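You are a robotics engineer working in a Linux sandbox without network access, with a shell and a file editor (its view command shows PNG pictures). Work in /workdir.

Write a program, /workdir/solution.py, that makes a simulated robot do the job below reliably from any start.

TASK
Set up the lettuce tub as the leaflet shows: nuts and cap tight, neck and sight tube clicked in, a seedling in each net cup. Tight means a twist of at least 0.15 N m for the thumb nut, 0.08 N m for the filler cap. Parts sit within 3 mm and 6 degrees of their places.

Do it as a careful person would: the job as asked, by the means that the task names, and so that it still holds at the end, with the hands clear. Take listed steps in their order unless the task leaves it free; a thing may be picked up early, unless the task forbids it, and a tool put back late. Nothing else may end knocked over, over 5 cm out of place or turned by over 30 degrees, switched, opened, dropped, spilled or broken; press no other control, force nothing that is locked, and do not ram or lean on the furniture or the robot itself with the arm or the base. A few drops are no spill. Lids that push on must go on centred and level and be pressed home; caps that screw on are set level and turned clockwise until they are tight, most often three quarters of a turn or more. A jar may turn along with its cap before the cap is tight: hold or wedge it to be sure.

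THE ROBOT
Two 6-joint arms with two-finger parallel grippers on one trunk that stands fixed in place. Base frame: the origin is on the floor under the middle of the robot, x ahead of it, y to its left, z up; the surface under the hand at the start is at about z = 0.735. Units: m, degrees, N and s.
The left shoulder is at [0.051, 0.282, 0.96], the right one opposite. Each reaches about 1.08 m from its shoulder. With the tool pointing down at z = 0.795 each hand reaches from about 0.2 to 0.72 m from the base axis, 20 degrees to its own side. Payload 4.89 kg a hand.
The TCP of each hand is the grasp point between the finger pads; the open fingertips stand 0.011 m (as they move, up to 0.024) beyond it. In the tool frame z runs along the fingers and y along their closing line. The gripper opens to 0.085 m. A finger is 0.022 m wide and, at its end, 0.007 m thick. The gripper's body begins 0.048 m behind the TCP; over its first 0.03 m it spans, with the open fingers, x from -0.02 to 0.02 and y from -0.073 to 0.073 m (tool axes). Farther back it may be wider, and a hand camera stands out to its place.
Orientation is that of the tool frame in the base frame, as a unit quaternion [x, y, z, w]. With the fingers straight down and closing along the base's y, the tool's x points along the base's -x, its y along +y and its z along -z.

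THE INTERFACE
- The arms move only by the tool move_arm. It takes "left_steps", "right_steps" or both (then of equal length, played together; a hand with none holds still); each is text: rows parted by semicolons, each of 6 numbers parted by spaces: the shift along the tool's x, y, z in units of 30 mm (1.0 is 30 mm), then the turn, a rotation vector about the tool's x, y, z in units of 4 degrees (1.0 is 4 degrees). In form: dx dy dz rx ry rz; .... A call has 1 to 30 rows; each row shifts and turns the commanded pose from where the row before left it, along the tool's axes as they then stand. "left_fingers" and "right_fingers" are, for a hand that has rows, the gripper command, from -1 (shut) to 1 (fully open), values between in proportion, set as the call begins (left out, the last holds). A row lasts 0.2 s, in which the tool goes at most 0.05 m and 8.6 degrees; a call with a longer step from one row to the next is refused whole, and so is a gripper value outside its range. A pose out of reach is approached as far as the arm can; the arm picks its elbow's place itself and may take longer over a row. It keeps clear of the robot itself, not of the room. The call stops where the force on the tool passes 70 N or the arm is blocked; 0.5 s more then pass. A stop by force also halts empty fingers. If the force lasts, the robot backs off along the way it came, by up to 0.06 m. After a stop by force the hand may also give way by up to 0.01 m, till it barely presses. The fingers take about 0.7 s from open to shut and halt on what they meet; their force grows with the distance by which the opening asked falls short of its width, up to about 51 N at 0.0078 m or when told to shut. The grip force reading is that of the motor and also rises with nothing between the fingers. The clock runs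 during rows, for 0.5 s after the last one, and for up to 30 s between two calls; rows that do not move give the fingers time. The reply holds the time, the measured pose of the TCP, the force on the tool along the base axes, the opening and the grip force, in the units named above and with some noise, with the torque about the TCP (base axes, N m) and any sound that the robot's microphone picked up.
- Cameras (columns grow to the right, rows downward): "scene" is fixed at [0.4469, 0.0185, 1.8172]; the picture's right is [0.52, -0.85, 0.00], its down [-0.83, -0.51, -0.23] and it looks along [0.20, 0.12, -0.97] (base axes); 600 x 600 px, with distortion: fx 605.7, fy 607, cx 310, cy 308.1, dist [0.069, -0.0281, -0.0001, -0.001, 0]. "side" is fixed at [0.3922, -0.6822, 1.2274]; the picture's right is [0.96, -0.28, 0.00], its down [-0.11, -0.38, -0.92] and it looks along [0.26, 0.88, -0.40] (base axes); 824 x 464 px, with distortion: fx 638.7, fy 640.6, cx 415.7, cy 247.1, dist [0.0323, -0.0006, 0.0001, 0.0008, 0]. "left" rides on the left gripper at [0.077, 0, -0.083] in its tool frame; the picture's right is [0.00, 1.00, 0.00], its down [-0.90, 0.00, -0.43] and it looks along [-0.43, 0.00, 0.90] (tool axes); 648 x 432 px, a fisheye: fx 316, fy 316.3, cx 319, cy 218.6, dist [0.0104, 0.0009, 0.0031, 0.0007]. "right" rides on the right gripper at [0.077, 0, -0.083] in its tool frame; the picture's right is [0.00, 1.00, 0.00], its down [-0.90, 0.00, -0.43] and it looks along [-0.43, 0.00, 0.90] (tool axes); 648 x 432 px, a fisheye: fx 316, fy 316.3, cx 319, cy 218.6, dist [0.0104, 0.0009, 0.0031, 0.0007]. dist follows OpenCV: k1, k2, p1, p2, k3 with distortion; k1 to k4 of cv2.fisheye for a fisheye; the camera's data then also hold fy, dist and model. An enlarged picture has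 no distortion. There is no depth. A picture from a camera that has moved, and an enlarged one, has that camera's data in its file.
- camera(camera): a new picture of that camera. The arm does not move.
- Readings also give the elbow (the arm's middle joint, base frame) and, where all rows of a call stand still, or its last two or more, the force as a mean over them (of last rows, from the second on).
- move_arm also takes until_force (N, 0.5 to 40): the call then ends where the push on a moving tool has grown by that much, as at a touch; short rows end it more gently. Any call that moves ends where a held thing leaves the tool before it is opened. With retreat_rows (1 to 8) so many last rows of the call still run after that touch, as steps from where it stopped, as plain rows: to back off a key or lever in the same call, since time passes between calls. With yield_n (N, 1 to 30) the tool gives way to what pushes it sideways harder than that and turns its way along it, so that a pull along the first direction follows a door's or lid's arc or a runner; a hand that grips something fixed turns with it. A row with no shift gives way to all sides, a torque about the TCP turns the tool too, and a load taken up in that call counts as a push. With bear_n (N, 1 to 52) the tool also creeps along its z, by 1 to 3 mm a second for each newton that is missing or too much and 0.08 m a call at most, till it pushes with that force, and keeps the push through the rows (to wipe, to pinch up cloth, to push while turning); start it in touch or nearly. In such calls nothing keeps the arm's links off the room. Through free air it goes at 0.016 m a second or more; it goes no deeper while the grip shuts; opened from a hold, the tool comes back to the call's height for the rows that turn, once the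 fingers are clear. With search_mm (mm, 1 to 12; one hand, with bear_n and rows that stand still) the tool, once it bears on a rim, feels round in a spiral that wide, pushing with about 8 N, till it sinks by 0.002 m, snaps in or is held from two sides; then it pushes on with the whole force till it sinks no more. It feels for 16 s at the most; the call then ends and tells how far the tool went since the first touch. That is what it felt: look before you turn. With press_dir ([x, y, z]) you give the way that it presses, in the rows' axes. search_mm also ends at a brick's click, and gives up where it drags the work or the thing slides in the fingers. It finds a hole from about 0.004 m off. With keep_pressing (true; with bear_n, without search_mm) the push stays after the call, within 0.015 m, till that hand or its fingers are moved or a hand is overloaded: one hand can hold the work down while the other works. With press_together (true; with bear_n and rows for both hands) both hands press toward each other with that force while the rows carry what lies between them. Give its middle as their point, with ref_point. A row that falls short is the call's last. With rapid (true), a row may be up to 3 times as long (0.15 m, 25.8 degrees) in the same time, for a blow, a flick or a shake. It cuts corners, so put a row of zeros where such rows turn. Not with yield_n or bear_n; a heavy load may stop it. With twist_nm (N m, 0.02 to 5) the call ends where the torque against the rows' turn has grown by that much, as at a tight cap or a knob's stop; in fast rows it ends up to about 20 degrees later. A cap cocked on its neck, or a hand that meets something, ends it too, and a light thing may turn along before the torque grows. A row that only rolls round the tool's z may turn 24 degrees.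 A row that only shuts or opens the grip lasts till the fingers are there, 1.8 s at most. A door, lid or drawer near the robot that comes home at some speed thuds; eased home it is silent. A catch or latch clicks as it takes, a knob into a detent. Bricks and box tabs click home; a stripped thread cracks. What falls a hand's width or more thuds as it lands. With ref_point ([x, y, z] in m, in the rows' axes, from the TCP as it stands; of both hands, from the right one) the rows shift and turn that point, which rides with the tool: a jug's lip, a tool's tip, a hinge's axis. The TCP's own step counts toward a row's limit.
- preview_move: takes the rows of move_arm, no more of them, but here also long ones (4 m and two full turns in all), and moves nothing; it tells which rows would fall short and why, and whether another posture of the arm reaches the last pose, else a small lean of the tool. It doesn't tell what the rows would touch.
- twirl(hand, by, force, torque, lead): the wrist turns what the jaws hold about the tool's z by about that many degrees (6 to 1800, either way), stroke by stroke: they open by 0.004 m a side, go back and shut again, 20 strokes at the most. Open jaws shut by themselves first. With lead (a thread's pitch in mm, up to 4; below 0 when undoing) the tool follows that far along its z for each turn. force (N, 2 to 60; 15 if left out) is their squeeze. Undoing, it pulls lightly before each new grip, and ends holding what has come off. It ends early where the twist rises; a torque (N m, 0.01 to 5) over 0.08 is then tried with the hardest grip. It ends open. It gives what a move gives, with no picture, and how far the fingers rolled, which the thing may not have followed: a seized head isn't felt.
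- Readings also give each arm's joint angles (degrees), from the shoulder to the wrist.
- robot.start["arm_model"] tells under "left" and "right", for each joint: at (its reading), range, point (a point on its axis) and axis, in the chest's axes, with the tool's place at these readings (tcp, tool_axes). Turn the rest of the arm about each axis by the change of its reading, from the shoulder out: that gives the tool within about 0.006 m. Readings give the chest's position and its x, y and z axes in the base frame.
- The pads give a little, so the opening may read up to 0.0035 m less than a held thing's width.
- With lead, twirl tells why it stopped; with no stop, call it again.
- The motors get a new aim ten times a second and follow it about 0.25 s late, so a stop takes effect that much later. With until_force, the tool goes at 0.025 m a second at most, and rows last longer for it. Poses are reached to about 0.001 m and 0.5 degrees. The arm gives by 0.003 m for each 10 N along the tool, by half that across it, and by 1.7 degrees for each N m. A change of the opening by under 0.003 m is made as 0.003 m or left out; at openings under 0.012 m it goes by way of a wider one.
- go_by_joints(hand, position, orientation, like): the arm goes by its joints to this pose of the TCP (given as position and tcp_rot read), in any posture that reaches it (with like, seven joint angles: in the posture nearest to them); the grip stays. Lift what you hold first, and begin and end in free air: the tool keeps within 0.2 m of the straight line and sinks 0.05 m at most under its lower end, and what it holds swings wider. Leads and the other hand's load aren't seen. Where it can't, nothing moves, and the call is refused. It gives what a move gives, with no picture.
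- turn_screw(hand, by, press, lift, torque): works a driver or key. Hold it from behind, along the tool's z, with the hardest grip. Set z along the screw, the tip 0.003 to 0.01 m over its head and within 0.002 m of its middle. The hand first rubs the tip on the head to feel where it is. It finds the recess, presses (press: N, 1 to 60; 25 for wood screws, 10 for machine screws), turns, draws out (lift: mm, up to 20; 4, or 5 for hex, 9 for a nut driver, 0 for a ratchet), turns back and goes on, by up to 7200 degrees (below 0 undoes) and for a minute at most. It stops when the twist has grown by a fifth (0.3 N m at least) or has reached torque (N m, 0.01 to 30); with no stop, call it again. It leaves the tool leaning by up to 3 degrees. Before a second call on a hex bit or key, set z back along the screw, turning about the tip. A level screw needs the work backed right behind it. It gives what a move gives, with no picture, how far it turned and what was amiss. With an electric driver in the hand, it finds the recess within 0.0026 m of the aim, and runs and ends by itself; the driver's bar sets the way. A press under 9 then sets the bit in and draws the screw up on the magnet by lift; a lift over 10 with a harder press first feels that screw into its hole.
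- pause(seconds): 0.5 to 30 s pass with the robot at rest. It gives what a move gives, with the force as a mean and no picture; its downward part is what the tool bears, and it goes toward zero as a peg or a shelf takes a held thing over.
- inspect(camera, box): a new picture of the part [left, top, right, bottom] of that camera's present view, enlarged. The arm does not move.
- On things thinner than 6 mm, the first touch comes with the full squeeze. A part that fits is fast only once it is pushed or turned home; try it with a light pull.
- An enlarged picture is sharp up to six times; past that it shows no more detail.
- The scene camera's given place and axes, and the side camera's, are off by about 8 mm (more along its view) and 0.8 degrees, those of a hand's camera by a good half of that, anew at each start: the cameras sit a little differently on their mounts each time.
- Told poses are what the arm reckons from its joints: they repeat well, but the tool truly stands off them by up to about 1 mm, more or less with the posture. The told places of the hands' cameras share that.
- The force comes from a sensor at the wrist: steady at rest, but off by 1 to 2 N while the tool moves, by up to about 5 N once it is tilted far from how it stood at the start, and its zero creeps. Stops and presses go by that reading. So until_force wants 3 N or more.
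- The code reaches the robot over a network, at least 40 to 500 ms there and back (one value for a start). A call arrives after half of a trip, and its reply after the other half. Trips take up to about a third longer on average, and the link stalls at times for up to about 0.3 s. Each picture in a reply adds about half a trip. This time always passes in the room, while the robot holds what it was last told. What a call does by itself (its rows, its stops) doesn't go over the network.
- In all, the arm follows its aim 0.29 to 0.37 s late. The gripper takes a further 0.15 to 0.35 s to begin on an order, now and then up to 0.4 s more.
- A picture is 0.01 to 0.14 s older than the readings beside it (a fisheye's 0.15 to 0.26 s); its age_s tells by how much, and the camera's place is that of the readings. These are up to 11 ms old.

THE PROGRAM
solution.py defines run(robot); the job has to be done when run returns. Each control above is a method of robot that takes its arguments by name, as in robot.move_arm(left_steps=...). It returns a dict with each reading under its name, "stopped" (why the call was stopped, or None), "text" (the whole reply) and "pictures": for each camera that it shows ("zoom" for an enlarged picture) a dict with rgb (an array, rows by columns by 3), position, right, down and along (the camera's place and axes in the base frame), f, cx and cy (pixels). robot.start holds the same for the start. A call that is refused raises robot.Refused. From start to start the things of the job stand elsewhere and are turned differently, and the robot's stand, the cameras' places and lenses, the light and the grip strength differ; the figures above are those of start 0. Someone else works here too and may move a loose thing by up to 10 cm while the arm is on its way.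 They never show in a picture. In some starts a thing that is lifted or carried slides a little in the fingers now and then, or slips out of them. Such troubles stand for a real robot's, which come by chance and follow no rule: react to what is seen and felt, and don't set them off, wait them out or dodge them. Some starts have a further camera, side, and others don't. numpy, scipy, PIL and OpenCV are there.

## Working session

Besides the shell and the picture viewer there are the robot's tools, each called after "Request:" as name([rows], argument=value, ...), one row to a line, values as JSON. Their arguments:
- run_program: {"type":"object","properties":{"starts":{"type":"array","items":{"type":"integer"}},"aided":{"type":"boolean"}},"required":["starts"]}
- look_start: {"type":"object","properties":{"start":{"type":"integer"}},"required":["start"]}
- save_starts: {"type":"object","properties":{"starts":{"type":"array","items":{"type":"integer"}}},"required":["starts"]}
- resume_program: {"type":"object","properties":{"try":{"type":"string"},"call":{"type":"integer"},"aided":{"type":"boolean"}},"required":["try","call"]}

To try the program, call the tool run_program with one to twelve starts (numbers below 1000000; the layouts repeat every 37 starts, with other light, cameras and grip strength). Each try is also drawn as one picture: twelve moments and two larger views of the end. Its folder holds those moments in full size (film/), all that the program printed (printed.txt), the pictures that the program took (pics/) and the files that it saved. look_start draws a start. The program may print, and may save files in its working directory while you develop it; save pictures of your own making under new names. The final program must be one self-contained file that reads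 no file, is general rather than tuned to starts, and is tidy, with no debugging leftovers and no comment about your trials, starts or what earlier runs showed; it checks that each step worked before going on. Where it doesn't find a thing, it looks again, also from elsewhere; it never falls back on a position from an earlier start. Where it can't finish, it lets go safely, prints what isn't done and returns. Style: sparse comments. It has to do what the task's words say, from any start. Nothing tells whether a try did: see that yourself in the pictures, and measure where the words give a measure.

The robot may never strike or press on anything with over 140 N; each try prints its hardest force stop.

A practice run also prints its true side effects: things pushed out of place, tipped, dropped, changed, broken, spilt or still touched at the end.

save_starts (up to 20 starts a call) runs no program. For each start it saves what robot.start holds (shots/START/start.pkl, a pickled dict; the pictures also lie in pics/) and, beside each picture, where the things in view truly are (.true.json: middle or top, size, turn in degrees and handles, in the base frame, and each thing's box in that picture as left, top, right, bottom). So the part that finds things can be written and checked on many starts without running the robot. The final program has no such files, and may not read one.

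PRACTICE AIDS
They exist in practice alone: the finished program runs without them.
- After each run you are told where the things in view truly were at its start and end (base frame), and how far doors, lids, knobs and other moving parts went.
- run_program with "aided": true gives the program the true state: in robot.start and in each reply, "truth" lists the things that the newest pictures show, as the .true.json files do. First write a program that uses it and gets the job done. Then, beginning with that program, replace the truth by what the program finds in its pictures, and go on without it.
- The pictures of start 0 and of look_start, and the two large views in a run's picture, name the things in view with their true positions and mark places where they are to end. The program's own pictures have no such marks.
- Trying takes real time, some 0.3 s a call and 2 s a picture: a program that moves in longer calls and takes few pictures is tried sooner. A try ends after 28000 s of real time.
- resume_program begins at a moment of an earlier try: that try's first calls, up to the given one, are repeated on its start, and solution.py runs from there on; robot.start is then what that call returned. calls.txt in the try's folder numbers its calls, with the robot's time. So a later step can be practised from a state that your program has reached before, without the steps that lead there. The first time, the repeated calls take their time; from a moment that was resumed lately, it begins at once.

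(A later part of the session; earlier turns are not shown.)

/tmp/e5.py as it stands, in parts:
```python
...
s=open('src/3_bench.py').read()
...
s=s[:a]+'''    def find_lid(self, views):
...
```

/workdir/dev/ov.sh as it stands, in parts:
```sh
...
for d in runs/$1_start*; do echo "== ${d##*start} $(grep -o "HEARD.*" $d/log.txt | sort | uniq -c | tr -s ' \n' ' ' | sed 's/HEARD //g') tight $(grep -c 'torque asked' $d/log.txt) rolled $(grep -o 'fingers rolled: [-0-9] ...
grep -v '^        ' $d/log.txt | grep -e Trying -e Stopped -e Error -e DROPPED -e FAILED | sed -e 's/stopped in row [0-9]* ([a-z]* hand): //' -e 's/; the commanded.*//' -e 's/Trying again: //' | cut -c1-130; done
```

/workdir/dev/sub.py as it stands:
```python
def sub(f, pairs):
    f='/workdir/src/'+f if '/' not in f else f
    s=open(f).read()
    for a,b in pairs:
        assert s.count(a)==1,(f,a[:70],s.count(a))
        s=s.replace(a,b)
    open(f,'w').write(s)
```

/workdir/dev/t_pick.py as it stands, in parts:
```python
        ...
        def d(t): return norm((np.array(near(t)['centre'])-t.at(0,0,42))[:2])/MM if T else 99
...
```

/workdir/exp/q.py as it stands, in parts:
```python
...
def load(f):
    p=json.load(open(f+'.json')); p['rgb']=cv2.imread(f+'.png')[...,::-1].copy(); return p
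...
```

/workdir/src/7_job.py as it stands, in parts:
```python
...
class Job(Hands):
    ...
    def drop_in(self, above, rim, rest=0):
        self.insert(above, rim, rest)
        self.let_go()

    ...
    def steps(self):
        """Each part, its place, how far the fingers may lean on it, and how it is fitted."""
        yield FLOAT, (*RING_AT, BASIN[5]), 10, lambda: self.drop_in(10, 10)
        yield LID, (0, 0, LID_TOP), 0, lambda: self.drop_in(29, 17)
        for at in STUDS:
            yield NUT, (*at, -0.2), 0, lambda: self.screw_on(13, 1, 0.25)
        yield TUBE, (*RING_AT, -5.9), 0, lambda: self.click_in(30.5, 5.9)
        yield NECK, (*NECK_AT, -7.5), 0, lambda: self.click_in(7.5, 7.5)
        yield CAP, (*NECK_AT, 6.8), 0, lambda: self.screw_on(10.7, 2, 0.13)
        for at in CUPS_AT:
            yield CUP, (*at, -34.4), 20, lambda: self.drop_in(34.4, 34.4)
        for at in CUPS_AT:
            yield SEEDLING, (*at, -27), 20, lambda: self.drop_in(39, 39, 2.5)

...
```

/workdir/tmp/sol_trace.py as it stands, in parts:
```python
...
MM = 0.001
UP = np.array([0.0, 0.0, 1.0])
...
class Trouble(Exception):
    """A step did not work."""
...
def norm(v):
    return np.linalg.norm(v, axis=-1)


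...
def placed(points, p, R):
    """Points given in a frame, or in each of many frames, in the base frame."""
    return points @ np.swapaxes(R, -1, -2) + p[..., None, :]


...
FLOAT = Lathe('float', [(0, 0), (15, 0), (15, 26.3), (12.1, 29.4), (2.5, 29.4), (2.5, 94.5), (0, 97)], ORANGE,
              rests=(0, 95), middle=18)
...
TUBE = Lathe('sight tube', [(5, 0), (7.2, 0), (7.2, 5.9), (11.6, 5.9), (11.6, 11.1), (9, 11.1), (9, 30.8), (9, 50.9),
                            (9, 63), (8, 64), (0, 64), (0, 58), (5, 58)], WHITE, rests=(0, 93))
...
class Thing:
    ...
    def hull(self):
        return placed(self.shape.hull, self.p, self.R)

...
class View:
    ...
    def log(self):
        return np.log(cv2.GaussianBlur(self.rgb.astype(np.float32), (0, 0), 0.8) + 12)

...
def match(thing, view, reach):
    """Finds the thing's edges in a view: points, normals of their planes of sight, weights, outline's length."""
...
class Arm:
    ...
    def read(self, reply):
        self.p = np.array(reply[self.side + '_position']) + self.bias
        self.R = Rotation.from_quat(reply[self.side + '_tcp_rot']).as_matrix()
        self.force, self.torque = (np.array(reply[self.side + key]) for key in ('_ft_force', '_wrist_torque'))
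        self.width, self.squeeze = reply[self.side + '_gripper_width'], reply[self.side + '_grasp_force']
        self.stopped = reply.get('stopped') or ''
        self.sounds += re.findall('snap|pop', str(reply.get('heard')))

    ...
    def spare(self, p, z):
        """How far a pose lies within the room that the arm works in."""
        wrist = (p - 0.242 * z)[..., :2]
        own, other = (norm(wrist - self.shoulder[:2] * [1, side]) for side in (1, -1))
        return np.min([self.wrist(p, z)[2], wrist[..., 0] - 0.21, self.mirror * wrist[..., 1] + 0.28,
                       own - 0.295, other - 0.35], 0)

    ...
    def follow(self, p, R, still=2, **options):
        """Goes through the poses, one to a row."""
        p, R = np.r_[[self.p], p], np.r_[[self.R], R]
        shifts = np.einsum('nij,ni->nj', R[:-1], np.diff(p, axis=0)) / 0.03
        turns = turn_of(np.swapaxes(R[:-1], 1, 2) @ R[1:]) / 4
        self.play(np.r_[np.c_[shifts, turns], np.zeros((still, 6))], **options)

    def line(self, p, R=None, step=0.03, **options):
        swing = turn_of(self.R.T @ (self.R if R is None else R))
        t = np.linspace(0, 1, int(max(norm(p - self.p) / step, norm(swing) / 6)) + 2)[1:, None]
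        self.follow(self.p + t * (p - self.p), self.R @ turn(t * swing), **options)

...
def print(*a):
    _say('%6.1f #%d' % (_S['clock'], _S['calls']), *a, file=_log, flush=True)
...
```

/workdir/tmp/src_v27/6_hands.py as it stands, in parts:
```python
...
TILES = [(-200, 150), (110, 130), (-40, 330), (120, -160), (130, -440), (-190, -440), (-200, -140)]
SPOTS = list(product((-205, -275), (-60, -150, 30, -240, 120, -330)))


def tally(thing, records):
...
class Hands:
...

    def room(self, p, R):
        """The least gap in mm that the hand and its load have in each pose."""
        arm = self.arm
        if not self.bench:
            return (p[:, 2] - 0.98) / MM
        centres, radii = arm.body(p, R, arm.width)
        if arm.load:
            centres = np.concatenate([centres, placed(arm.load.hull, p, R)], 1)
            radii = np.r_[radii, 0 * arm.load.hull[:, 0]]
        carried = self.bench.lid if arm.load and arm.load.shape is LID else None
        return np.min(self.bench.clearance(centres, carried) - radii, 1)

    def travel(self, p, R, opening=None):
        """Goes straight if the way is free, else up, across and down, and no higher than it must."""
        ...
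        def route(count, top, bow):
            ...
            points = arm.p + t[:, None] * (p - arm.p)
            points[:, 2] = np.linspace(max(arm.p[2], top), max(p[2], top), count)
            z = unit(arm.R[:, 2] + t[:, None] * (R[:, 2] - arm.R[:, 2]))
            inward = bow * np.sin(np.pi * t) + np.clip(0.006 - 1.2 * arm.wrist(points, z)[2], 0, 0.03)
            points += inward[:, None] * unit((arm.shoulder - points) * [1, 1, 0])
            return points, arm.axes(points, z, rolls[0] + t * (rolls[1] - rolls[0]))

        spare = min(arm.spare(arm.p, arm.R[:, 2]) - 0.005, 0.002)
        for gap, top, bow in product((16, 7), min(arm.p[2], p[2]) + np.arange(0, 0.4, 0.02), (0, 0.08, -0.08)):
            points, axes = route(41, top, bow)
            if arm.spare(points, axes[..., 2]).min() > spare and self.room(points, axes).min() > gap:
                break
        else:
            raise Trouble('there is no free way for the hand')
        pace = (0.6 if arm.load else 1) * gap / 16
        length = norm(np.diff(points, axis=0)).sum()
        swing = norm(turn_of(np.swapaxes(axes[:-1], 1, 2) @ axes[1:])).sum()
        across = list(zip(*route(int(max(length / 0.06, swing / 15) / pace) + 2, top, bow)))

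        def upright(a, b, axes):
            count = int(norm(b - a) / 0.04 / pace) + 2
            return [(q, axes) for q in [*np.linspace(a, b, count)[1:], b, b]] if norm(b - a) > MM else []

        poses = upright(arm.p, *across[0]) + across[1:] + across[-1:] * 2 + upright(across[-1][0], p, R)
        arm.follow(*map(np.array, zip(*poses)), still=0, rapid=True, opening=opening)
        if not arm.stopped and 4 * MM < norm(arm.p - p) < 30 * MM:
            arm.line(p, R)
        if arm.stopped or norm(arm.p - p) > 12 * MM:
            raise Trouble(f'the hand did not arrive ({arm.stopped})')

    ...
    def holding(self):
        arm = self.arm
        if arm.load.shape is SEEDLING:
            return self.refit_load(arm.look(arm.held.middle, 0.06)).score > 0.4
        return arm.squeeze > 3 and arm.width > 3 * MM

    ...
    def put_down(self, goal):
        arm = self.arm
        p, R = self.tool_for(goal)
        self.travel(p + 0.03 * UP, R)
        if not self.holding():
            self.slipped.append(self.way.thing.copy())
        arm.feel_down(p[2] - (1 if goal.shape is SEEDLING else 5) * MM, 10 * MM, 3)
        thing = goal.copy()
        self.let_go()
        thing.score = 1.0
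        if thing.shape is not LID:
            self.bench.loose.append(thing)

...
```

```bash
cd /workdir && python3 dev/show.py 040_start77 h70 153 154 179 180 209 210 234 235 260 261 262 263 292 293 128 && cat src/2_vision.py
```

```text
# ---------------------------------------------------------------- vision

CAMERA_AT = np.array([77, 0, -83]) * MM
CAMERA_AXES = turn([0, -25.5, 0]) @ turn([0, 0, 90])
UNSURE = 0.35
SOIL_TINTS = np.array([[0.68, -1.41, 0.73], [0.73, -0.05, -0.68]]).T


def tip_depth(width):
    """How far the fingertips stand beyond the TCP."""
    return 0.0245 - 0.05715 + np.sqrt(0.05715 ** 2 - (width / 2 - 0.0054) ** 2)


class Camera:
    """What is learnt of a hand camera: how it sits off its told place, and its colour cast."""

    def __init__(self):
        self.shift, self.twist, self.cast = np.zeros(3), np.eye(3), np.zeros(3)


class View:
    """An enlarged picture from a hand camera."""

    def __init__(self, picture, camera, width):
        self.camera, self.width = camera, width
        self.rgb = np.ascontiguousarray(picture['rgb'], np.uint8)
        self.f, self.centre = picture['f'], np.array([picture['cx'], picture['cy']]) - 0.5
        self.told_eye = np.array(picture['position'])
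        self.told_axes = frame(np.array(picture['along']), np.array(picture['right']))
        self.tool_R = self.told_axes @ CAMERA_AXES.T
        self.tool_p = self.told_eye - self.tool_R @ CAMERA_AT
        self.weigh()

    @property
    def eye(self):
        return self.told_eye + self.told_axes @ self.camera.shift

    @property
    def axes(self):
        return self.told_axes @ self.camera.twist

    def project(self, points):
        local = (points - self.eye) @ self.axes
        return local[..., :2] * (self.f / np.maximum(local[..., 2:], 0.01)) + self.centre

    def rays(self, pixels):
        return unit(np.insert((pixels - self.centre) / self.f, 2, 1, -1)) @ self.axes.T

    def index(self, pixels):
        """Rows and columns; what lies outside the picture falls on its border."""
        column, row = np.moveaxis(np.clip(pixels + 0.5, 0, np.array(self.rgb.shape[1::-1]) - 1).astype(int), -1, 0)
        return row, column

    def cover(self, mask, points):
        pixels = np.clip(self.project(points), -9000, 9000).astype(np.int32)
        cv2.fillConvexPoly(mask, cv2.convexHull(pixels), 1)
        return mask

    def screen(self, things):
        """From now on what lies within the outlines of these things counts as hidden."""
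        self.hidden = self.blind.astype(np.uint8)
        for thing in things:
            self.cover(self.hidden, thing.hull)

    def grain(self, thing):
        return norm(thing.middle - self.eye) / self.f / max(self.shows(thing), 0.01) ** 4

    def allows(self, thing):
        """Whether the thing shows where it is thought to be, or may be hidden there."""
        return likeness(thing.shape, thing.p[None], thing.R[None], [self])[0] > 0.65 * self.shows(thing) - 0.2

    def shows(self, thing):
        """The share of a thing that is in plain sight."""
        points = thing.shape.spots(thing.p[None], thing.R[None], self.eye)[0][0, :48]
        return 1 - self.hidden[self.index(self.project(points))].mean()

    def log(self):
        return np.log(cv2.GaussianBlur(self.rgb.astype(np.float32), (0, 0), 0.8) + 12)

    def weigh(self):
        """Marks what the fingers hide, and rates how well each pixel shows each colour."""
        blind = np.pad(np.zeros(np.array(self.rgb.shape[:2]) - 6, np.uint8), 3, constant_values=1)
        y, z = self.width / 2 / MM, tip_depth(self.width) / MM
        for side in (-1, 1):
            for half, corners in ((12, [(y - 1, z + 1), (y + 9, z + 1), (y + 16, z - 20), (y - 1, z - 38)]),
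                                  (15, [(y - 1, z - 38), (y + 16, z - 20), (y + 33, z - 48), (68, -80), (10, -80)])):
                points = np.array([(s * half, side * a, b) for a, b in corners for s in (-1, 1)]) * MM
                self.cover(blind, placed(points, self.tool_p, self.tool_R))
        self.blind, self.hidden = blind > 0, blind
        red, green, blue = np.moveaxis(self.log() - self.camera.cast.astype(np.float32), -1, 0)
        light = (red + green + blue) / 3
        red, blue, light = red - green, blue - green, light - np.percentile(light[~self.blind][::7], 70)
        self.evidence = np.empty((PIT + 1, *light.shape), np.uint8)
        size = int(0.009 * self.f / (self.eye[2] - 0.75)) | 1
        pits = cv2.morphologyEx(light, cv2.MORPH_BLACKHAT, np.ones((size, size)))
        self.evidence[PIT] = 255 * np.clip((pits - 0.1) / 0.25, 0, 1)
        for layer, (hue, width, widening, strength, lightness) in zip(self.evidence, COLOURS.values()):
            c, s, _ = heading(hue).tolist()
            along, across = c * red + s * blue, np.abs(c * blue - s * red)
            margin = np.min([width + widening * along - across, along - strength[0], strength[1] - along - 0.15 * light,
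                             (light - lightness[0]) / 6, (lightness[1] - light) / 6], 0)
            layer[:] = 255 * np.clip(0.5 + margin / 0.05, 0, 1)

    def tell_from_shade(self, thing, sure=False):
        """Takes what counts as soil from a lying plug, which is greyer and less yellow than wood in shade."""
        if thing.shape is not SEEDLING or thing.tilt < 30:
            return
        tints, soil = cv2.GaussianBlur(self.log() @ SOIL_TINTS, (0, 0), 2), self.evidence[SOIL]
        own = tints[self.cover(np.zeros_like(soil), thing.hull) * soil > 128]
        if len(own) > 20:
            own = own[own[:, 0] > np.percentile(own[:, 0], 40)]
            hue, strength = np.moveaxis(tints - np.median(own, 0), -1, 0)
            alike = np.clip((0.06 - np.abs(strength)) / 0.02, 0, 1) if sure else soil / 255
            soil[:] = 255 * np.clip((hue + 0.038) / 0.02, 0, alike)

    def sample(self, pixels):
        x, y = np.moveaxis(pixels.astype(np.float32), -1, 0)
        return cv2.remap(self.rgb, x, y, cv2.INTER_LINEAR, borderMode=cv2.BORDER_REPLICATE).astype(np.float32)


def balance(views, table):
    """Sets their camera's colour cast from points on the bare table."""
    shades = []
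    for view in views:
        index = view.index(view.project(table))
        shades.append(view.log()[index][~view.blind[index]])
    shades = np.concatenate(shades)
    views[0].camera.cast = np.median(shades - shades[:, 1:2], 0) - TABLE_HUE
    for view in views:
        view.weigh()


def likeness(shape, p, R, views):
    """For many poses, how well the shape's colours fill its outline and stop there."""
    total = 0
    for view in views:
        points, colour = shape.spots(p, R, view.eye)
        index = view.index(view.project(points))
        evidence = np.where(view.hidden[index], UNSURE, view.evidence[(colour, *index)] / 255)
        beyond = evidence[:, 48:] * np.where(colour[:, 48:] == SOIL, 0.35, 0.7)  # shadows pass for soil
        total = total + evidence[:, :48].mean(1) - beyond.mean(1)
    return total / len(views)


def settle(thing, views, slack, axes=np.eye(3)):
    """Shakes a thing into the pose of best likeness; slack is in mm along and degrees about the axes."""
    shape, mean, scatter = thing.shape, np.zeros(6), np.eye(6)
    for _ in range(5):
        steps = RNG.multivariate_normal(mean, scatter, 100)
        steps[0] = mean
        R = turn(steps[:, 3:] * slack[3:] @ axes.T) @ thing.R
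        p = thing.middle + steps[:, :3] * slack[:3] @ axes.T * MM - R @ shape.middle
        scores = likeness(shape, p, R, views)
        best = np.argsort(0.01 * dot(steps, steps) - scores)[:15]
        mean, scatter = steps[best].mean(0), 0.7 * np.cov(steps[best].T) + 0.3 * scatter
    thing.p, thing.R, thing.score = p[best[0]], R[best[0]], scores[best[0]]


def match(thing, view, reach):
    """Finds the thing's edges in a view: points, normals of their planes of sight, weights, outline's length."""
    points, tangent, outward, colour = thing.shape.edges(thing.p, thing.R, view.eye)
    pixels = view.project(points)
    keep = view.hidden[view.index(pixels)] == 0
    if not keep.any():
        return np.zeros((0, 3)), np.zeros((0, 3)), np.zeros(0), 0
    points, tangent, outward, colour, pixels = (v[keep] for v in (points, tangent, outward, colour, pixels))
    along = unit(view.project(points + 1e-4 * tangent) - pixels)
    across = along[:, ::-1] * [1, -1]
    facing = np.sign(dot(view.project(points + 1e-4 * outward) - pixels, across))
    span = max(reach * MM * view.f / norm(thing.middle - view.eye), 1.5)
    pitch = max(0.5, span / 12)
    t = pitch * np.arange(-int(span / pitch) - 8, int(span / pitch) + 9)
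    line = pixels[:, None] + t[:, None] * across[:, None]
    shades = sum(view.sample(line + k * pitch * along[:, None]) for k in (-2, 0, 2)) / 3
    change = gaussian_filter1d(shades, 1.8, 1, 1) / np.sqrt(shades.mean(2, keepdims=True) + 20)
    evidence = view.evidence[(colour[:, None], *view.index(line))] / 255
    beyond = facing[:, None] * t > 0
    own, other = (np.einsum('nt,ntc->nc', w / w.sum(1, keepdims=True), shades)
                  for w in ((evidence ** 2 + 0.01) * (1.05 - beyond), ((1 - evidence) ** 2 + 0.01) * (0.05 + beyond)))
    key = other - own
    key = unit(key - own * (dot(own, key) / (dot(own, own) + 3600))[:, None])  # blind to shading
    inner = facing[:, None] == 0
    slope = np.where(inner, norm(change), np.maximum(facing[:, None] * dot(change, key[:, None]), 0))
    drop = np.clip(-10 * facing[:, None] * gaussian_filter1d(evidence, 4, 1, 1), 0, 1)
    worth = np.minimum(slope / 0.3, 1) * np.where(inner, 0.5 if reach < 1.5 else 0.1, 0.15 + drop)
    peak = (slope >= np.roll(slope, 1, 1)) & (slope > np.roll(slope, -1, 1)) & (np.abs(t) <= span)
    worth = worth * (peak & (view.hidden[view.index(line)] == 0))
    i = np.clip(np.argmax(worth * np.sqrt(slope) * np.exp(-0.7 * (t / span) ** 2), 1), 1, len(t) - 2)
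    row = np.arange(len(i))
    a, b, c = (slope[row, i + k] for k in (-1, 0, 1))
    found = t[i] + pitch * np.clip(0.5 * (a - c) / np.minimum(a - 2 * b + c, -1e-9), -1, 1)
    normal = unit(np.cross(view.rays(pixels + found[:, None] * across), tangent))
    return points, normal, worth[row, i], np.count_nonzero(facing)


def align(thing, views, slack, axes=np.eye(3), reaches=(3, 2, 1.2, 0.8, 0.6), camera=None):
    """Fits a thing's edges, and a camera's seat if one is given. Returns a rating of the fit, near 1 if good."""
    start, unknowns = thing.copy(), 12 if camera else 6
    prior = np.diag(1 / np.r_[slack, 6, 6, 6, 1, 1, 1][:unknowns] ** 2)
    for reach in reaches:
        rows, gaps, worth, outline = [], [], [], 0
        for view in views:
            points, normal, weight, outer = match(thing, view, reach)
            outline += outer
            lever, sight = np.cross(points - thing.middle, normal), points - view.eye
            if isinstance(thing.shape, Lathe):  # a spin about its own axis does not show
                lever -= np.outer(lever @ thing.axis, thing.axis)
            rows.append(np.c_[normal @ axes, np.radians(lever @ axes / MM),
                              -normal @ view.told_axes, np.radians(np.cross(normal, sight) @ view.told_axes / MM)])
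            gaps.append(dot(normal, sight) / MM)
            worth.append(weight)
        rows, gaps, worth = np.concatenate(rows)[:, :unknowns], np.concatenate(gaps), np.concatenate(worth)
        if len(gaps) < 12:
            return 0.0
        gone = np.r_[(thing.middle - start.middle) @ axes / MM, turn_of(thing.R @ start.R.T) @ axes]
        if camera:
            gone = np.r_[gone, camera.shift / MM, turn_of(camera.twist)]
        step = np.zeros(unknowns)
        for scale in (0.8, 0.4, 0.25, 0.25):
            weight = worth / (1 + ((gaps + rows @ step) / (scale * reach)) ** 2) * 1200 * len(views) / len(gaps)
            step = -np.linalg.solve(rows.T * weight @ rows + prior, rows.T * weight @ gaps + prior @ gone)
        middle = thing.middle + axes @ step[:3] * MM
        thing.R = turn(axes @ step[3:6]) @ thing.R
        thing.p = middle - thing.R @ thing.shape.middle
        if camera:
            camera.shift, camera.twist = camera.shift + step[6:9] * MM, turn(step[9:]) @ camera.twist
    fits = np.minimum(worth / 0.3, 1) / (1 + ((gaps + rows @ step) / max(0.35, 0.4 * reach)) ** 2)
    return (np.sum(fits) - 0.3 * len(fits)) / (0.5 * max(outline, 12))


def locate(shape, centre, distance, yaws, views):
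    """Finds a level plate within some distance of a point, and turned by one of the yaws."""
    steps = np.arange(-distance, distance, 0.012)
    x, y, yaw = np.array(list(product(steps, steps, yaws))).T
    p, R = centre + np.c_[x, y, 0 * x], turn(yaw[:, None] * UP)
    scores = np.concatenate([likeness(shape, p[i:i + 2000], R[i:i + 2000], views) for i in range(0, len(p), 2000)])
    thing = Thing(shape, p[np.argmax(scores)], R[np.argmax(scores)])
    settle(thing, views, np.array([6, 6, 0.1, 0.01, 0.01, 4]))
    return thing
```

View /workdir/tmp/s.png

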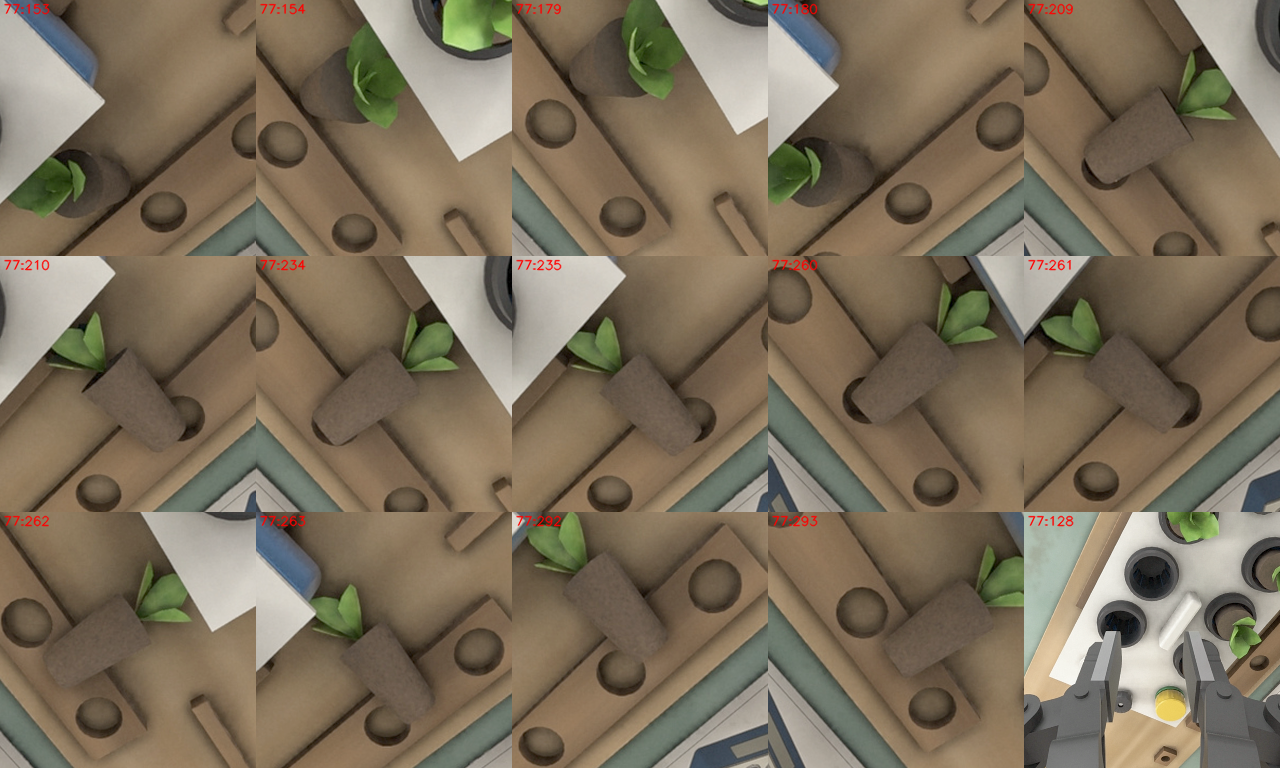

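```bash
cd /workdir && cat > dev/t_lg.py <<'E'
import re,sys,glob
for f in sorted(glob.glob('runs/0*_start*/log.txt')):
    if int(f[5:8])<int(sys.argv[1]): continue
    L=open(f).read().split('\n'); out=[]
    for i,l in enumerate(L):
        m=re.search(r'#(\d+) plan seedling@\[(.*?)\] t(\d+) .* -> (\w+) lean (-?\d+) width (\d+) open (\d+) lack ([\d.]+)',l)
        if not m or int(m[3])<8: continue
        seg=[]
        for k in L[i+1:i+40]:
            if ' plan ' in k or ' examine ' in k: break
            seg.append(k)
        g=[(re.search(r'w([\d.]+) g([\d.]+)',k).groups(), 'left the' in k) for k in seg if re.search(r"move . 1 \{'fingers': -0\.[1-9]",k)]
        if not g: continue
        ld=[re.search(r't(\d+) s(-?[\d.]+)',k).groups() for k in seg if ' load ' in k]
        tr=[k.split('again: ')[1][:28] for k in seg if 'Trying again' in k]
        out.append('  #%s %s t%s lean %s w%s lack %s | %s | load %s %s'%(m[1],np if 0 else ' '.join('%.0f'%float(v) for v in m[2].split()),m[3],m[5],m[6],m[8],' '.join('%s/%s%s'%(a,b,'!'*c) for (a,b),c in g[1:]),' '.join(s for t,s in ld),tr[:1] or ''))
    if out: print(f[5:-8], len(out)); print('\n'.join(out[:int(sys.argv[2])]))
E
python3 dev/t_lg.py 31 6 | cut -c1-150; cat dev/x_lie.py | head -40
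```

```text
033_start38 3
  #59 -218 182 -65 t87 lean -63 w30 lack 0.0 | 28.9/0.5 | load 0.74 
  #99 -143 186 -67 t85 lean 45 w30 lack 0.0 | 28.5/0.7 | load 0.64 
  #157 -133 167 -66 t85 lean 45 w30 lack 0.0 |  | load  
033_start44 4
  #127 -223 146 -74 t14 lean 0 w32 lack 0.0 | 31.6/1.2 | load 0.75 0.78 
  #160 -237 106 -67 t85 lean -55 w32 lack 0.0 | 31.3/0.5 | load 0.70 
  #217 -200 89 -67 t84 lean 63 w32 lack 0.0 | 31.6/0.7 | load 0.64 
  #313 -198 -91 -67 t81 lean -45 w30 lack 0.0 | 27.3/1.7 | load 0.65 
033_start45 3
  #59 -182 127 -67 t83 lean 45 w30 lack 0.0 | 28.8/0.8 | load 0.76 
  #99 -218 168 -65 t86 lean -45 w30 lack 0.0 | 29.1/0.7 | load 0.49 
  #135 -237 153 -65 t87 lean -45 w30 lack 0.0 | 28.8/1.6 | load 0.70 
033_start47 4
  #59 -214 183 -66 t84 lean -55 w34 lack 0.0 | 32.8/0.7 | load 0.46 
  #75 -188 65 -66 t85 lean 45 w30 lack 0.0 | 28.9/1.4 | load 0.68 
  #139 -221 168 -64 t88 lean -63 w34 lack 0.0 | 32.8/0.6 | load 0.45 
  #183 -283 80 -62 t86 lean 63 w34 lack 0.0 | 32.5/0.4! 32.5/0.2 | load -0.01 
034_start38 3
  #61 -155 163 -67 t85 lean 45 w30 lack 0.0 | 28.9/0.6 | load 0.75 
  #172 -133 154 -67 t84 lean 63 w34 lack 0.0 | 32.4/1.2 | load 0.64 
  #223 -207 159 -67 t81 lean -45 w30 lack 0.0 | 28.1/0.1! 28.5/0.3 | load 0.04 
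034_start44 2
  #62 -175 127 -64 t88 lean -45 w30 lack 0.0 | 28.7/0.6 | load 0.66 
  #234 -226 215 -67 t82 lean 55 w30 lack 0.0 | 28.7/0.8 | load 0.78 
034_start45 3
  #60 -205 134 -62 t90 lean -45 w30 lack 0.0 | 28.8/0.6 | load 0.72 
  #136 -237 197 -65 t87 lean -45 w30 lack 0.0 | 28.8/0.8 | load 0.68 
  #215 -164 183 -59 t94 lean 55 w30 lack 0.0 | 28.5/1.1 | load 0.62 
034_start47 6
  #62 -166 175 -65 t86 lean 55 w30 lack 0.0 | 29.1/0.0 | load 0.07 
  #84 -152 201 -67 t85 lean 45 w30 lack 0.0 | 28.3/0.0! 28.3/0.0 | load 0.10 
  #167 -151 201 -62 t90 lean 90 w30 lack 0.0 | 28.1/0.0 35.9/0.0 | load -0.02 
  #258 -235 117 -67 t85 lean -45 w34 lack 0.0 | 32.8/0.4 | load 0.39 
  #278 -235 117 -67 t84 lean -45 w34 lack 0.0 | 32.5/1.5 | load 0.66 
  #294 -228 -329 -67 t85 lean 45 w30 lack 0.0 | 28.9/1.2 | load 0.12 
035_start43 5
  #587 137 146 -55 t88 lean 110 w30 lack 0.0 | 28.4/1.2 | load -0.03 
  #626 138 181 -57 t86 lean 90 w30 lack 0.0 | 28.8/1.0 | load -0.03 
  #650 117 196 -50 t94 lean 90 w30 lack 0.0 | 27.5/1.7 | load 0.75 
  #709 -164 -57 -67 t85 lean 45 w30 lack 0.0 | 28.8/1.3 | load 0.10 ['the hand did not arrive (sto']
  #737 -167 -96 -66 t85 lean 45 w30 lack 0.0 | 29.3/0.3 | load 0.75 
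040_start77 21
  #692 127 95 -65 t24 lean 45 w30 lack 0.0 | 29.3/1.6 | load 0.48 0.48 ['the hand did not arrive (sto']
  #768 167 98 -45 t95 lean -90 w30 lack 0.0 | 27.6/0.1! 27.6/0.0 | load -0.01 
  #832 165 113 -56 t85 lean 110 w34 lack 0.0 | 31.6/0.4 | load 0.23 ['the seedling did not come up']
  #907 164 134 -43 t101 lean 90 w30 lack 0.0 | 28.4/0.2 | load -0.02 
  #978 165 137 -50 t93 lean 90 w32 lack 0.0 | 30.4/0.0 | load 0.02 
  #1004 167 133 -37 t105 lean 90 w30 lack 0.0 | 27.2/0.3 | load -0.02 

# ======== experiment: tips parts over on the table and stands them up again ========
def _true(j, shape, p):
    T = [t for t in _S['reply'].get('truth') or [] if shape.name.split()[-1] in t['name']]
    t = min(T, key=lambda t: norm(np.array(t['centre']) - p), default=None)
    return t and '%s tilt %s' % (_loc(np.array(t['centre'])), t.get('tilt'))
def _assemble(self):
    self.survey(); b = self.bench; g = np.random.default_rng(int(b.tub.p[1] * 1e5) % 1000 + _SEED)
    for k, shape in enumerate(_WHAT):
        try:
            t = self.examine(max([t for t in b.all(shape) if t.tilt < 1], key=lambda t: b.tub.local(t.p)[0]))
            spot = Thing(shape, b.tub.at(g.uniform(-230, -170), g.uniform(140, 200), -79), np.eye(3))
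            way = plan(b, self.arms, t, [spot])
            if not way: print('NO WAY', shape.name); continue
            self.take(way); arm = self.arm; tall = shape in (SEEDLING, FLOAT, TUBE)
            p, R = self.tool_for(way.goal); self.travel(p + 0.04 * UP, R)
            arm.line(p + (0.004 if tall else 0.035) * UP, turn((30 if tall else 55) * heading(g.uniform(180, 360) if not tall else g.uniform(0, 360))) @ R); self.let_go(); self.look_around(spot.p)
            for _ in range(4):
                t = min(b.all(shape), key=lambda t: norm(t.middle - spot.p)); t = self.examine(t)
                print('STATE', k, _desc(t), _true(self, shape, t.middle if t else spot.p))
                if not t: self.look_around(spot.p); continue
                if t.tilt < 1 and _: break
                spot = t.copy()
                try: self.set_aside(t); spot = b.loose[-1].copy() if b.loose[-1].score == 1 else spot
                except Trouble as e: print('Trying', e); self.recover()
        except (Trouble, ValueError) as e:
            print('FAILED', e); self.recover()
Job.assemble = _assemble
_WHAT, _SEED = [SEEDLING, FLOAT, SEEDLING, CUP, SEEDLING, TUBE], 0
```

```bash
cd /workdir && cp -r src tmp/src_v28 && cat > dev/t_tmp.py <<'E'
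import re,glob,numpy as np
rows=[]
for f in sorted(glob.glob('runs/0[34]*_start*/log.txt')):
    if int(f[5:8])<35: continue
    for l in open(f):
        m=re.match(r"\s+#(\d+) move (\w) (\d+) (\{'fingers': [-\d.]+\})? ?\[.*?\] F \[(.*?)\]",l)
        if m and int(m[3])>=4:
            F=np.array(m[5].split(),float); rows.append((np.linalg.norm(F),f[5:-8],m[1],m[3],F))
v=np.array([r[0] for r in rows]); print(len(v),np.percentile(v,[50,90,99,99.9]))
for r in sorted(rows,key=lambda r:-r[0])[:28]: print('%.0f'%r[0],*r[1:])
E
python3 dev/t_tmp.py
```

```text
7413 [1.         2.23606798 3.74165739 6.27113521]
43 040_start78 179 8 [ -6. -11.  41.]
43 040_start78 105 8 [ -7. -10.  41.]
22 040_start78 51 21 [11.  3. 19.]
11 040_start78 128 6 [ 3. -0. 11.]
8 038_start54 201 9 [ 2.  7. -2.]
7 040_start77 703 4 [ 7.  1. -2.]
7 038_start50 395 5 [-5.  4. -3.]
6 038_start40 413 4 [5. 4. 0.]
6 036_start54 148 4 [ 0. -1. -6.]
6 040_start79 162 28 [0. 0. 6.]
6 035_start40 244 4 [5. 3. 1.]
6 035_start42 160 4 [ 5.  3. -1.]
6 035_start42 157 28 [ 5.  3. -0.]
6 038_start40 404 14 [5. 3. 0.]
6 038_start40 452 5 [-0.  4. -4.]
5 039_start40 278 14 [4. 3. 2.]
5 039_start50 148 15 [-2. -4. -3.]
5 039_start50 154 4 [-2. -4. -3.]
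5 035_start20 274 23 [ 1. -5. -0.]
5 040_start78 59 13 [ 3. -1.  4.]
5 035_start40 239 14 [4. 3. 0.]
5 039_start40 283 4 [ 4.  3. -0.]
5 040_start77 704 29 [5. 0. 0.]
5 040_start60 193 30 [2. 2. 4.]
5 035_start22 157 16 [-2.  1.  4.]
5 036_start46 404 29 [-1. -4. -2.]
5 036_start46 407 4 [-1. -4. -2.]
4 036_start46 163 15 [-0. -4. -2.]
```

```bash
cd /workdir && cat dev/sub.py && diff -rq src tmp/src_v28; python3 - <<'E'
exec(open('dev/sub.py').read())
sub('6_hands.py',[
('''    def room(self, p, R):
        """The least gap in mm that the hand and its load have in each pose."""
''','''    def room(self, p, R, sag=0.0):
        """The least gap in mm that the hand and its load have in each pose, even if the load sags so far."""
'''),
('''            centres = np.concatenate([centres, placed(arm.load.hull, p, R)], 1)
            radii = np.r_[radii, 0 * arm.load.hull[:, 0]]
''','''            centres = np.concatenate([centres] + [placed(arm.load.hull, p - drop * UP, R) for drop in {0, sag}], 1)
            radii = np.pad(radii, (0, centres.shape[1] - len(radii)))
'''),
('''        for gap, top, bow in product((16, 7), min(arm.p[2], p[2]) + np.arange(0, 0.4, 0.02), (0, 0.08, -0.08)):
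            points, axes = route(41, top, bow)
            if arm.spare(points, axes[..., 2]).min() > spare and self.room(points, axes).min() > gap:
''','''        margins = (16, SLIDE if arm.load and arm.load.shape in (FLOAT, TUBE) else 0), (7, 0)
        for (gap, sag), top, bow in product(margins, min(arm.p[2], p[2]) + np.arange(0, 0.4, 0.02), (0, 0.08, -0.08)):
            points, axes = route(41, top, bow)
            if arm.spare(points, axes[..., 2]).min() > spare and self.room(points, axes, sag).min() > gap:
'''),
('''        if not arm.stopped and 4 * MM < norm(arm.p - p) < 30 * MM:
            arm.line(p, R)
''','''        if norm(arm.force) > 12:
            arm.line(arm.p + 0.04 * UP, step=0.008)
            raise Trouble('the hand met something on its way')
        if not arm.stopped and 4 * MM < norm(arm.p - p) < 30 * MM:
            arm.line(p, R)
'''),
('''        self.travel(p + 0.03 * UP, R)
        if not self.holding():
''','''        self.travel(p + (SLIDE + 5 * MM) * UP, R)
        if not self.holding():
'''),
('''SPOTS = list(product((-205, -275), (-60, -150, 30, -240, 120, -330)))
''','''SPOTS = list(product((-205, -275), (-60, -150, 30, -240, 120, -330)))
SLIDE = 0.035  # how far a long part can slide down between the pads and still be held
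'''),
])
sub('7_job.py',[('lambda: self.drop_in(10, 10)','lambda: self.drop_in(SLIDE / MM, 10)')])
E
diff -r tmp/src_v28 src; awk 'length>120{print FILENAME": "FNR}' src/*.py
```

```text
def sub(f, pairs):
    f='/workdir/src/'+f if '/' not in f else f
    s=open(f).read()
    for a,b in pairs:
        assert s.count(a)==1,(f,a[:70],s.count(a))
        s=s.replace(a,b)
    open(f,'w').write(s)
diff -r tmp/src_v28/6_hands.py src/6_hands.py
6a7
> SLIDE = 0.035  # how far a long part can slide down between the pads and still be held
25,26c26,27
<     def room(self, p, R):
<         """The least gap in mm that the hand and its load have in each pose."""
---
>     def room(self, p, R, sag=0.0):
>         """The least gap in mm that the hand and its load have in each pose, even if the load sags so far."""
32,33c33,34
<             centres = np.concatenate([centres, placed(arm.load.hull, p, R)], 1)
<             radii = np.r_[radii, 0 * arm.load.hull[:, 0]]
---
>             centres = np.concatenate([centres] + [placed(arm.load.hull, p - drop * UP, R) for drop in {0, sag}], 1)
>             radii = np.pad(radii, (0, centres.shape[1] - len(radii)))
52c53,54
<         for gap, top, bow in product((16, 7), min(arm.p[2], p[2]) + np.arange(0, 0.4, 0.02), (0, 0.08, -0.08)):
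---
>         margins = (16, SLIDE if arm.load and arm.load.shape in (FLOAT, TUBE) else 0), (7, 0)
>         for (gap, sag), top, bow in product(margins, min(arm.p[2], p[2]) + np.arange(0, 0.4, 0.02), (0, 0.08, -0.08)):
54c56
<             if arm.spare(points, axes[..., 2]).min() > spare and self.room(points, axes).min() > gap:
---
>             if arm.spare(points, axes[..., 2]).min() > spare and self.room(points, axes, sag).min() > gap:
68a71,73
>         if norm(arm.force) > 12:
>             arm.line(arm.p + 0.04 * UP, step=0.008)
>             raise Trouble('the hand met something on its way')
292c297
<         self.travel(p + 0.03 * UP, R)
---
>         self.travel(p + (SLIDE + 5 * MM) * UP, R)
diff -r tmp/src_v28/7_job.py src/7_job.py
124c124
<         yield FLOAT, (*RING_AT, BASIN[5]), 10, lambda: self.drop_in(10, 10)
---
>         yield FLOAT, (*RING_AT, BASIN[5]), 10, lambda: self.drop_in(SLIDE / MM, 10)
```

```bash
cd /workdir && python3 - <<'E'
exec(open('dev/sub.py').read())
sub('6_hands.py',[
('''        arm.follow(*map(np.array, zip(*poses)), still=0, rapid=True, opening=opening)
        if norm(arm.force) > 12:
''','''        force = arm.force
        arm.follow(*map(np.array, zip(*poses)), still=0, rapid=True, opening=opening)
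        if min(norm(arm.force), norm(arm.force - force)) > 12:
'''),])
E
for a in "60 185 246" "91 155 174"; do set -- $a; echo == $1; awk -v a=$2 -v b=$3 '{for(i=1;i<=2;i++) if ($i ~ /^#[0-9]+$/) {n=substr($i,2)+0; if (n>=a && n<=b) print; break}}' runs/040_start$1/log.txt | grep -E 'plan|confirm|Trying|load|track|until_force|bear|fingers.: -|HEARD' | sed 's/  */ /g; s/stopped in row [0-9]* ([a-z]* hand): //; s/the force on the tool changed by as much as.*/TOUCH/' | cut -c1-200; done
```

```text
== 60
 639.6 #185 confirm tube@[ 142.7 -339.6 -58.5] t91 s0.86 [-0.01 -0.63 0.37] shows 1.00
 #189 move r 16 {'until_force': 5} [ 116.8 -288.4 -40.3] F [-2. -1. 2.] w30.7 g0.0 
 #191 move r 1 {'fingers': -1.0} [ 116.3 -287.8 -40.5] F [-2. -1. 1.] w16.3 g43.9 
 #195 move r 14 {'until_force': 3} [-218.1 106.6 -21.4] F [2. 2. 4.] w16.3 g42.9 TOUCH
 #196 move r 1 {'fingers': -0.27} [-218.1 106.6 -21.4] F [2. 2. 3.] w30.5 g0.0 
 675.7 #203 plan tube@[-206.5 121.4 -79. ] t0 s0.88 0 -> left lean 0 width 18 open 31 lack 0.0 cost 1.9 tube@[ -51.9 -100.8 0.1] t0 s0.00 0.2s
 #204 move l 6 {'fingers': -0.27} [-206.4 121. 40.7] F [ 1. -0. 0.] w31.2 g0.1 
 678.4 #205 confirm tube@[-207.5 120.8 -79. ] t0 s0.84 [-1.05 -0.57 -0. ] shows 1.00
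 #207 move l 16 {'until_force': 5} [-208.1 120.8 -14.5] F [ 0. 1. -0.] w31.2 g0.1 
 #208 move l 1 {'fingers': -1.0} [-208.1 120.8 -14.5] F [ 0. 1. -0.] w17.5 g43.5 
 691.9 #211 track [-0.75 0.8 0. ] yaw 0.06 view 59
 #214 move l 10 {'until_force': 4} [-52.7 -99.7 73.1] F [ 1. 1. -0.] w17.5 g43.8 
 #215 move l 10 {'until_force': 4} [-52.6 -99.7 70.3] F [1. 0. 0.] w17.5 g43.4 TOUCH
 #218 move l 10 {'until_force': 4} [-52.6 -99.7 70.2] F [1. 1. 0.] w17.5 g43.7 TOUCH
 #222 move l 10 {'until_force': 4} [-53.5 -98.8 70.1] F [-0. -0. 1.] w17.5 g43.9 TOUCH
 #225 move l 10 {'until_force': 4} [ -53.5 -101.1 70.2] F [1. 0. 1.] w17.5 g43.6 TOUCH
 #228 move l 10 {'until_force': 4} [-52.5 -99.2 70. ] F [1. 0. 0.] w17.5 g43.6 TOUCH
 #233 move l 10 {'until_force': 4} [ -54. -100.5 70.1] F [0. 0. 0.] w17.5 g43.8 TOUCH
 #236 move l 10 {'until_force': 4} [ -51.9 -100.2 70. ] F [ 1. 0. -0.] w17.5 g43.8 TOUCH
 #239 move l 10 {'until_force': 4} [-53.3 -98.7 69.9] F [ 0. -0. -0.] w17.5 g43.9 TOUCH
 #244 move l 10 {'until_force': 4} [ -54. -101.4 70. ] F [0. 1. 0.] w17.5 g43.6 TOUCH
 #245 move l 8 {'bear_n': 8, 'search_mm': 4} [-57.3 -95.1 69.6] F [-3. -5. 9.] w17.3 g43.6 the left tool went since the first touch: [-0.0035, 0.0061, -0.0006]
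 762.3 #246 Trying again: the sight tube did not go in.
== 91
 #155 move r 14 {'fingers': -0.27} [ 167.4 -287.8 50. ] F [-1. -1. 0.] w31.1 g0.1 
 579.5 #156 confirm tube@[ 169.9 -285.5 -70. ] t0 s0.73 [2.29 2.68 0. ] shows 1.00
 #158 move r 16 {'until_force': 5} [ 170.5 -286. -5.8] F [-1. -1. 1.] w31.1 g0.0 
 #162 move r 1 {'fingers': -1.0} [ 169.5 -285.3 -5.7] F [-1. -1. 0.] w17.5 g45.9 
 597.2 #165 track [1.67 0.13 0. ] yaw 0.11 view 44
 #169 move r 10 {'until_force': 4} [ -50.3 -101.2 73.2] F [-1. -1. 1.] w17.5 g45.9 
 #171 move r 10 {'until_force': 4} [ -50.8 -100.7 66.4] F [-1. -1. 1.] w17.5 g46.1 TOUCH
 #172 move r 8 {'bear_n': 50} [-47.6 -98. 59.5] F [ 1. 2. 39.] w17.1 g45.7 
 #173 move r 8 {'bear_n': 50, 'search_mm': 4} [-48.6 -93.1 60.1] F [-5. -3. 8.] w17.1 g45.7 the right tool went since the first touch: [-0.0009, 0.0051, 0.0003]
 626.7 #173 Trying again: the sight tube did not click.
```

```bash
cd /workdir && cat > dev/t_tmp.py <<'E'
import re,glob,numpy as np
np.set_printoptions(precision=1,suppress=True)
for f in sorted(glob.glob('runs/0[34]*_start*/log.txt')):
    if int(f[5:8]) not in (35,36,40): continue
    prev=None
    for l in open(f):
        m=re.match(r"\s+#(\d+) move (\w) (\d+) (\{.*?\})? ?\[(.*?)\] F \[(.*?)\] w([\d.]+) g([\d.]+)",l)
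        if not m: continue
        p=np.array(m[5].split(),float)
        if m[4] and "'bear_n': 50" in m[4] and (float(m[7])<20 or 'snap' not in l):
            print(f[5:-8],m[1],m[2],'S'*('search' in m[4]),'w',m[7],'g',m[8],'d',p-prev,'F',np.array(m[6].split(),float),'snap'*('snap' in l))
        prev=p
E
python3 dev/t_tmp.py
```

```text
035_start20 185 l  w 17.3 g 37.6 d [  2.2  -1.9 -17.7] F [-3. -1. 38.] snap
035_start21 163 r  w 17.0 g 48.4 d [  1.6   1.3 -17.9] F [-4. -3. 36.] snap
035_start22 186 r  w 17.3 g 40.7 d [  2.3   0.5 -11.9] F [ 3. -6. 32.] snap
035_start22 261 r  w 34.5 g 24.0 d [ 1.2  0.3 -3.1] F [-13.  -8.  50.] 
035_start23 230 l  w 17.3 g 50.9 d [  2.   -0.5 -18.8] F [-3.  2. 32.] snap
035_start40 212 l  w 17.0 g 41.0 d [ 3.6 -0.2 -3.5] F [-2.  5. 50.] 
035_start40 213 l S w 17.0 g 41.1 d [-0.9  0.6 -6. ] F [0. 2. 1.] snap
035_start41 215 l  w 17.2 g 38.8 d [  1.8  -0.4 -12.7] F [-7.  2. 44.] snap
035_start42 179 r  w 17.6 g 42.8 d [  3.    0.1 -19.4] F [-1. -3. 35.] snap
035_start43 218 r  w 17.2 g 42.7 d [ -0.2   1.4 -12.1] F [-4. 14. 35.] snap
036_start46 187 l  w 17.1 g 50.0 d [  1.6  -1.  -17.7] F [-4.  1. 36.] snap
036_start48 245 r  w 17.1 g 50.4 d [  1.4   0.9 -12.3] F [-6. -5. 47.] snap
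036_start49 177 l  w 17.1 g 46.1 d [ 2.1 -1.  -8.7] F [-6.  1. 49.] snap
036_start50 235 r  w 17.3 g 37.9 d [  1.6   0.5 -10.6] F [-6. -5. 35.] snap
036_start51 222 r  w 17.2 g 43.7 d [ 1.  -0.9 -4.2] F [  1. -17.  46.] snap
036_start52 182 r  w 17.3 g 44.3 d [ 0.8  0.4 -5. ] F [-8. -6. 46.] snap
036_start53 187 r  w 16.8 g 41.5 d [  2.6   1.1 -17. ] F [-0. -2. 31.] snap
036_start54 224 r  w 17.3 g 38.4 d [ 4.5  3.9 -8.4] F [ 5.  6. 43.] 
036_start54 225 r S w 17.3 g 38.4 d [-1.9 -3.6 -2.8] F [-2. -2.  4.] 
036_start54 283 l  w 17.3 g 39.1 d [  2.   -1.  -19.8] F [-2. -1. 32.] snap
036_start55 167 r  w 17.5 g 48.5 d [  2.7   0.1 -20.8] F [-0. -1. 32.] snap
036_start56 175 l  w 17.3 g 37.1 d [ 2.4  0.7 -5.7] F [-12.   1.  49.] snap
036_start74 199 l  w 17.2 g 40.3 d [ 0.9 -0.8 -6.3] F [-11.   2.  49.] snap
036_start75 207 r  w 17.1 g 41.3 d [  1.3   0.8 -10.9] F [-5. -3. 33.] snap
040_start57 268 l  w 17.2 g 49.9 d [  2.1  -1.3 -14.8] F [-4.  2. 44.] 
040_start57 337 r  w 34.4 g 30.5 d [ 0.8  0.6 -5.4] F [-10.  -5.  51.] 
040_start58 166 r  w 17.1 g 44.7 d [ 0.6  0.1 -3.3] F [-9. -7. 48.] snap
040_start59 177 r  w 17.2 g 44.9 d [  1.7   1.6 -15.8] F [-4. -1. 40.] snap
040_start60 271 l  w 17.5 g 43.9 d [  1.9  -0.7 -20.1] F [-3.  3. 33.] snap
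040_start76 187 r  w 17.2 g 43.3 d [  1.5   1.7 -18.8] F [-4.  0. 34.] snap
040_start77 214 l  w 17.2 g 38.7 d [ 1.1 -0.8 -3.3] F [-10.   4.  48.] snap
040_start79 207 r  w 17.5 g 41.9 d [  2.5   0.6 -15.4] F [-3. -2. 36.] snap
040_start80 178 r  w 17.2 g 46.4 d [ 1.2  0.8 -8.1] F [-7. -4. 47.] snap
040_start81 183 l  w 17.3 g 42.4 d [ 0.7 -0.3 -6.5] F [-8.  0. 47.] snap
040_start91 172 r  w 17.1 g 45.7 d [ 3.2  2.7 -6.9] F [ 1.  2. 39.] 
040_start91 173 r S w 17.1 g 45.7 d [-1.   4.9  0.6] F [-5. -3.  8.] 
040_start91 240 l  w 17.5 g 45.8 d [  1.9  -0.6 -19.6] F [-2.  3. 33.] snap
```

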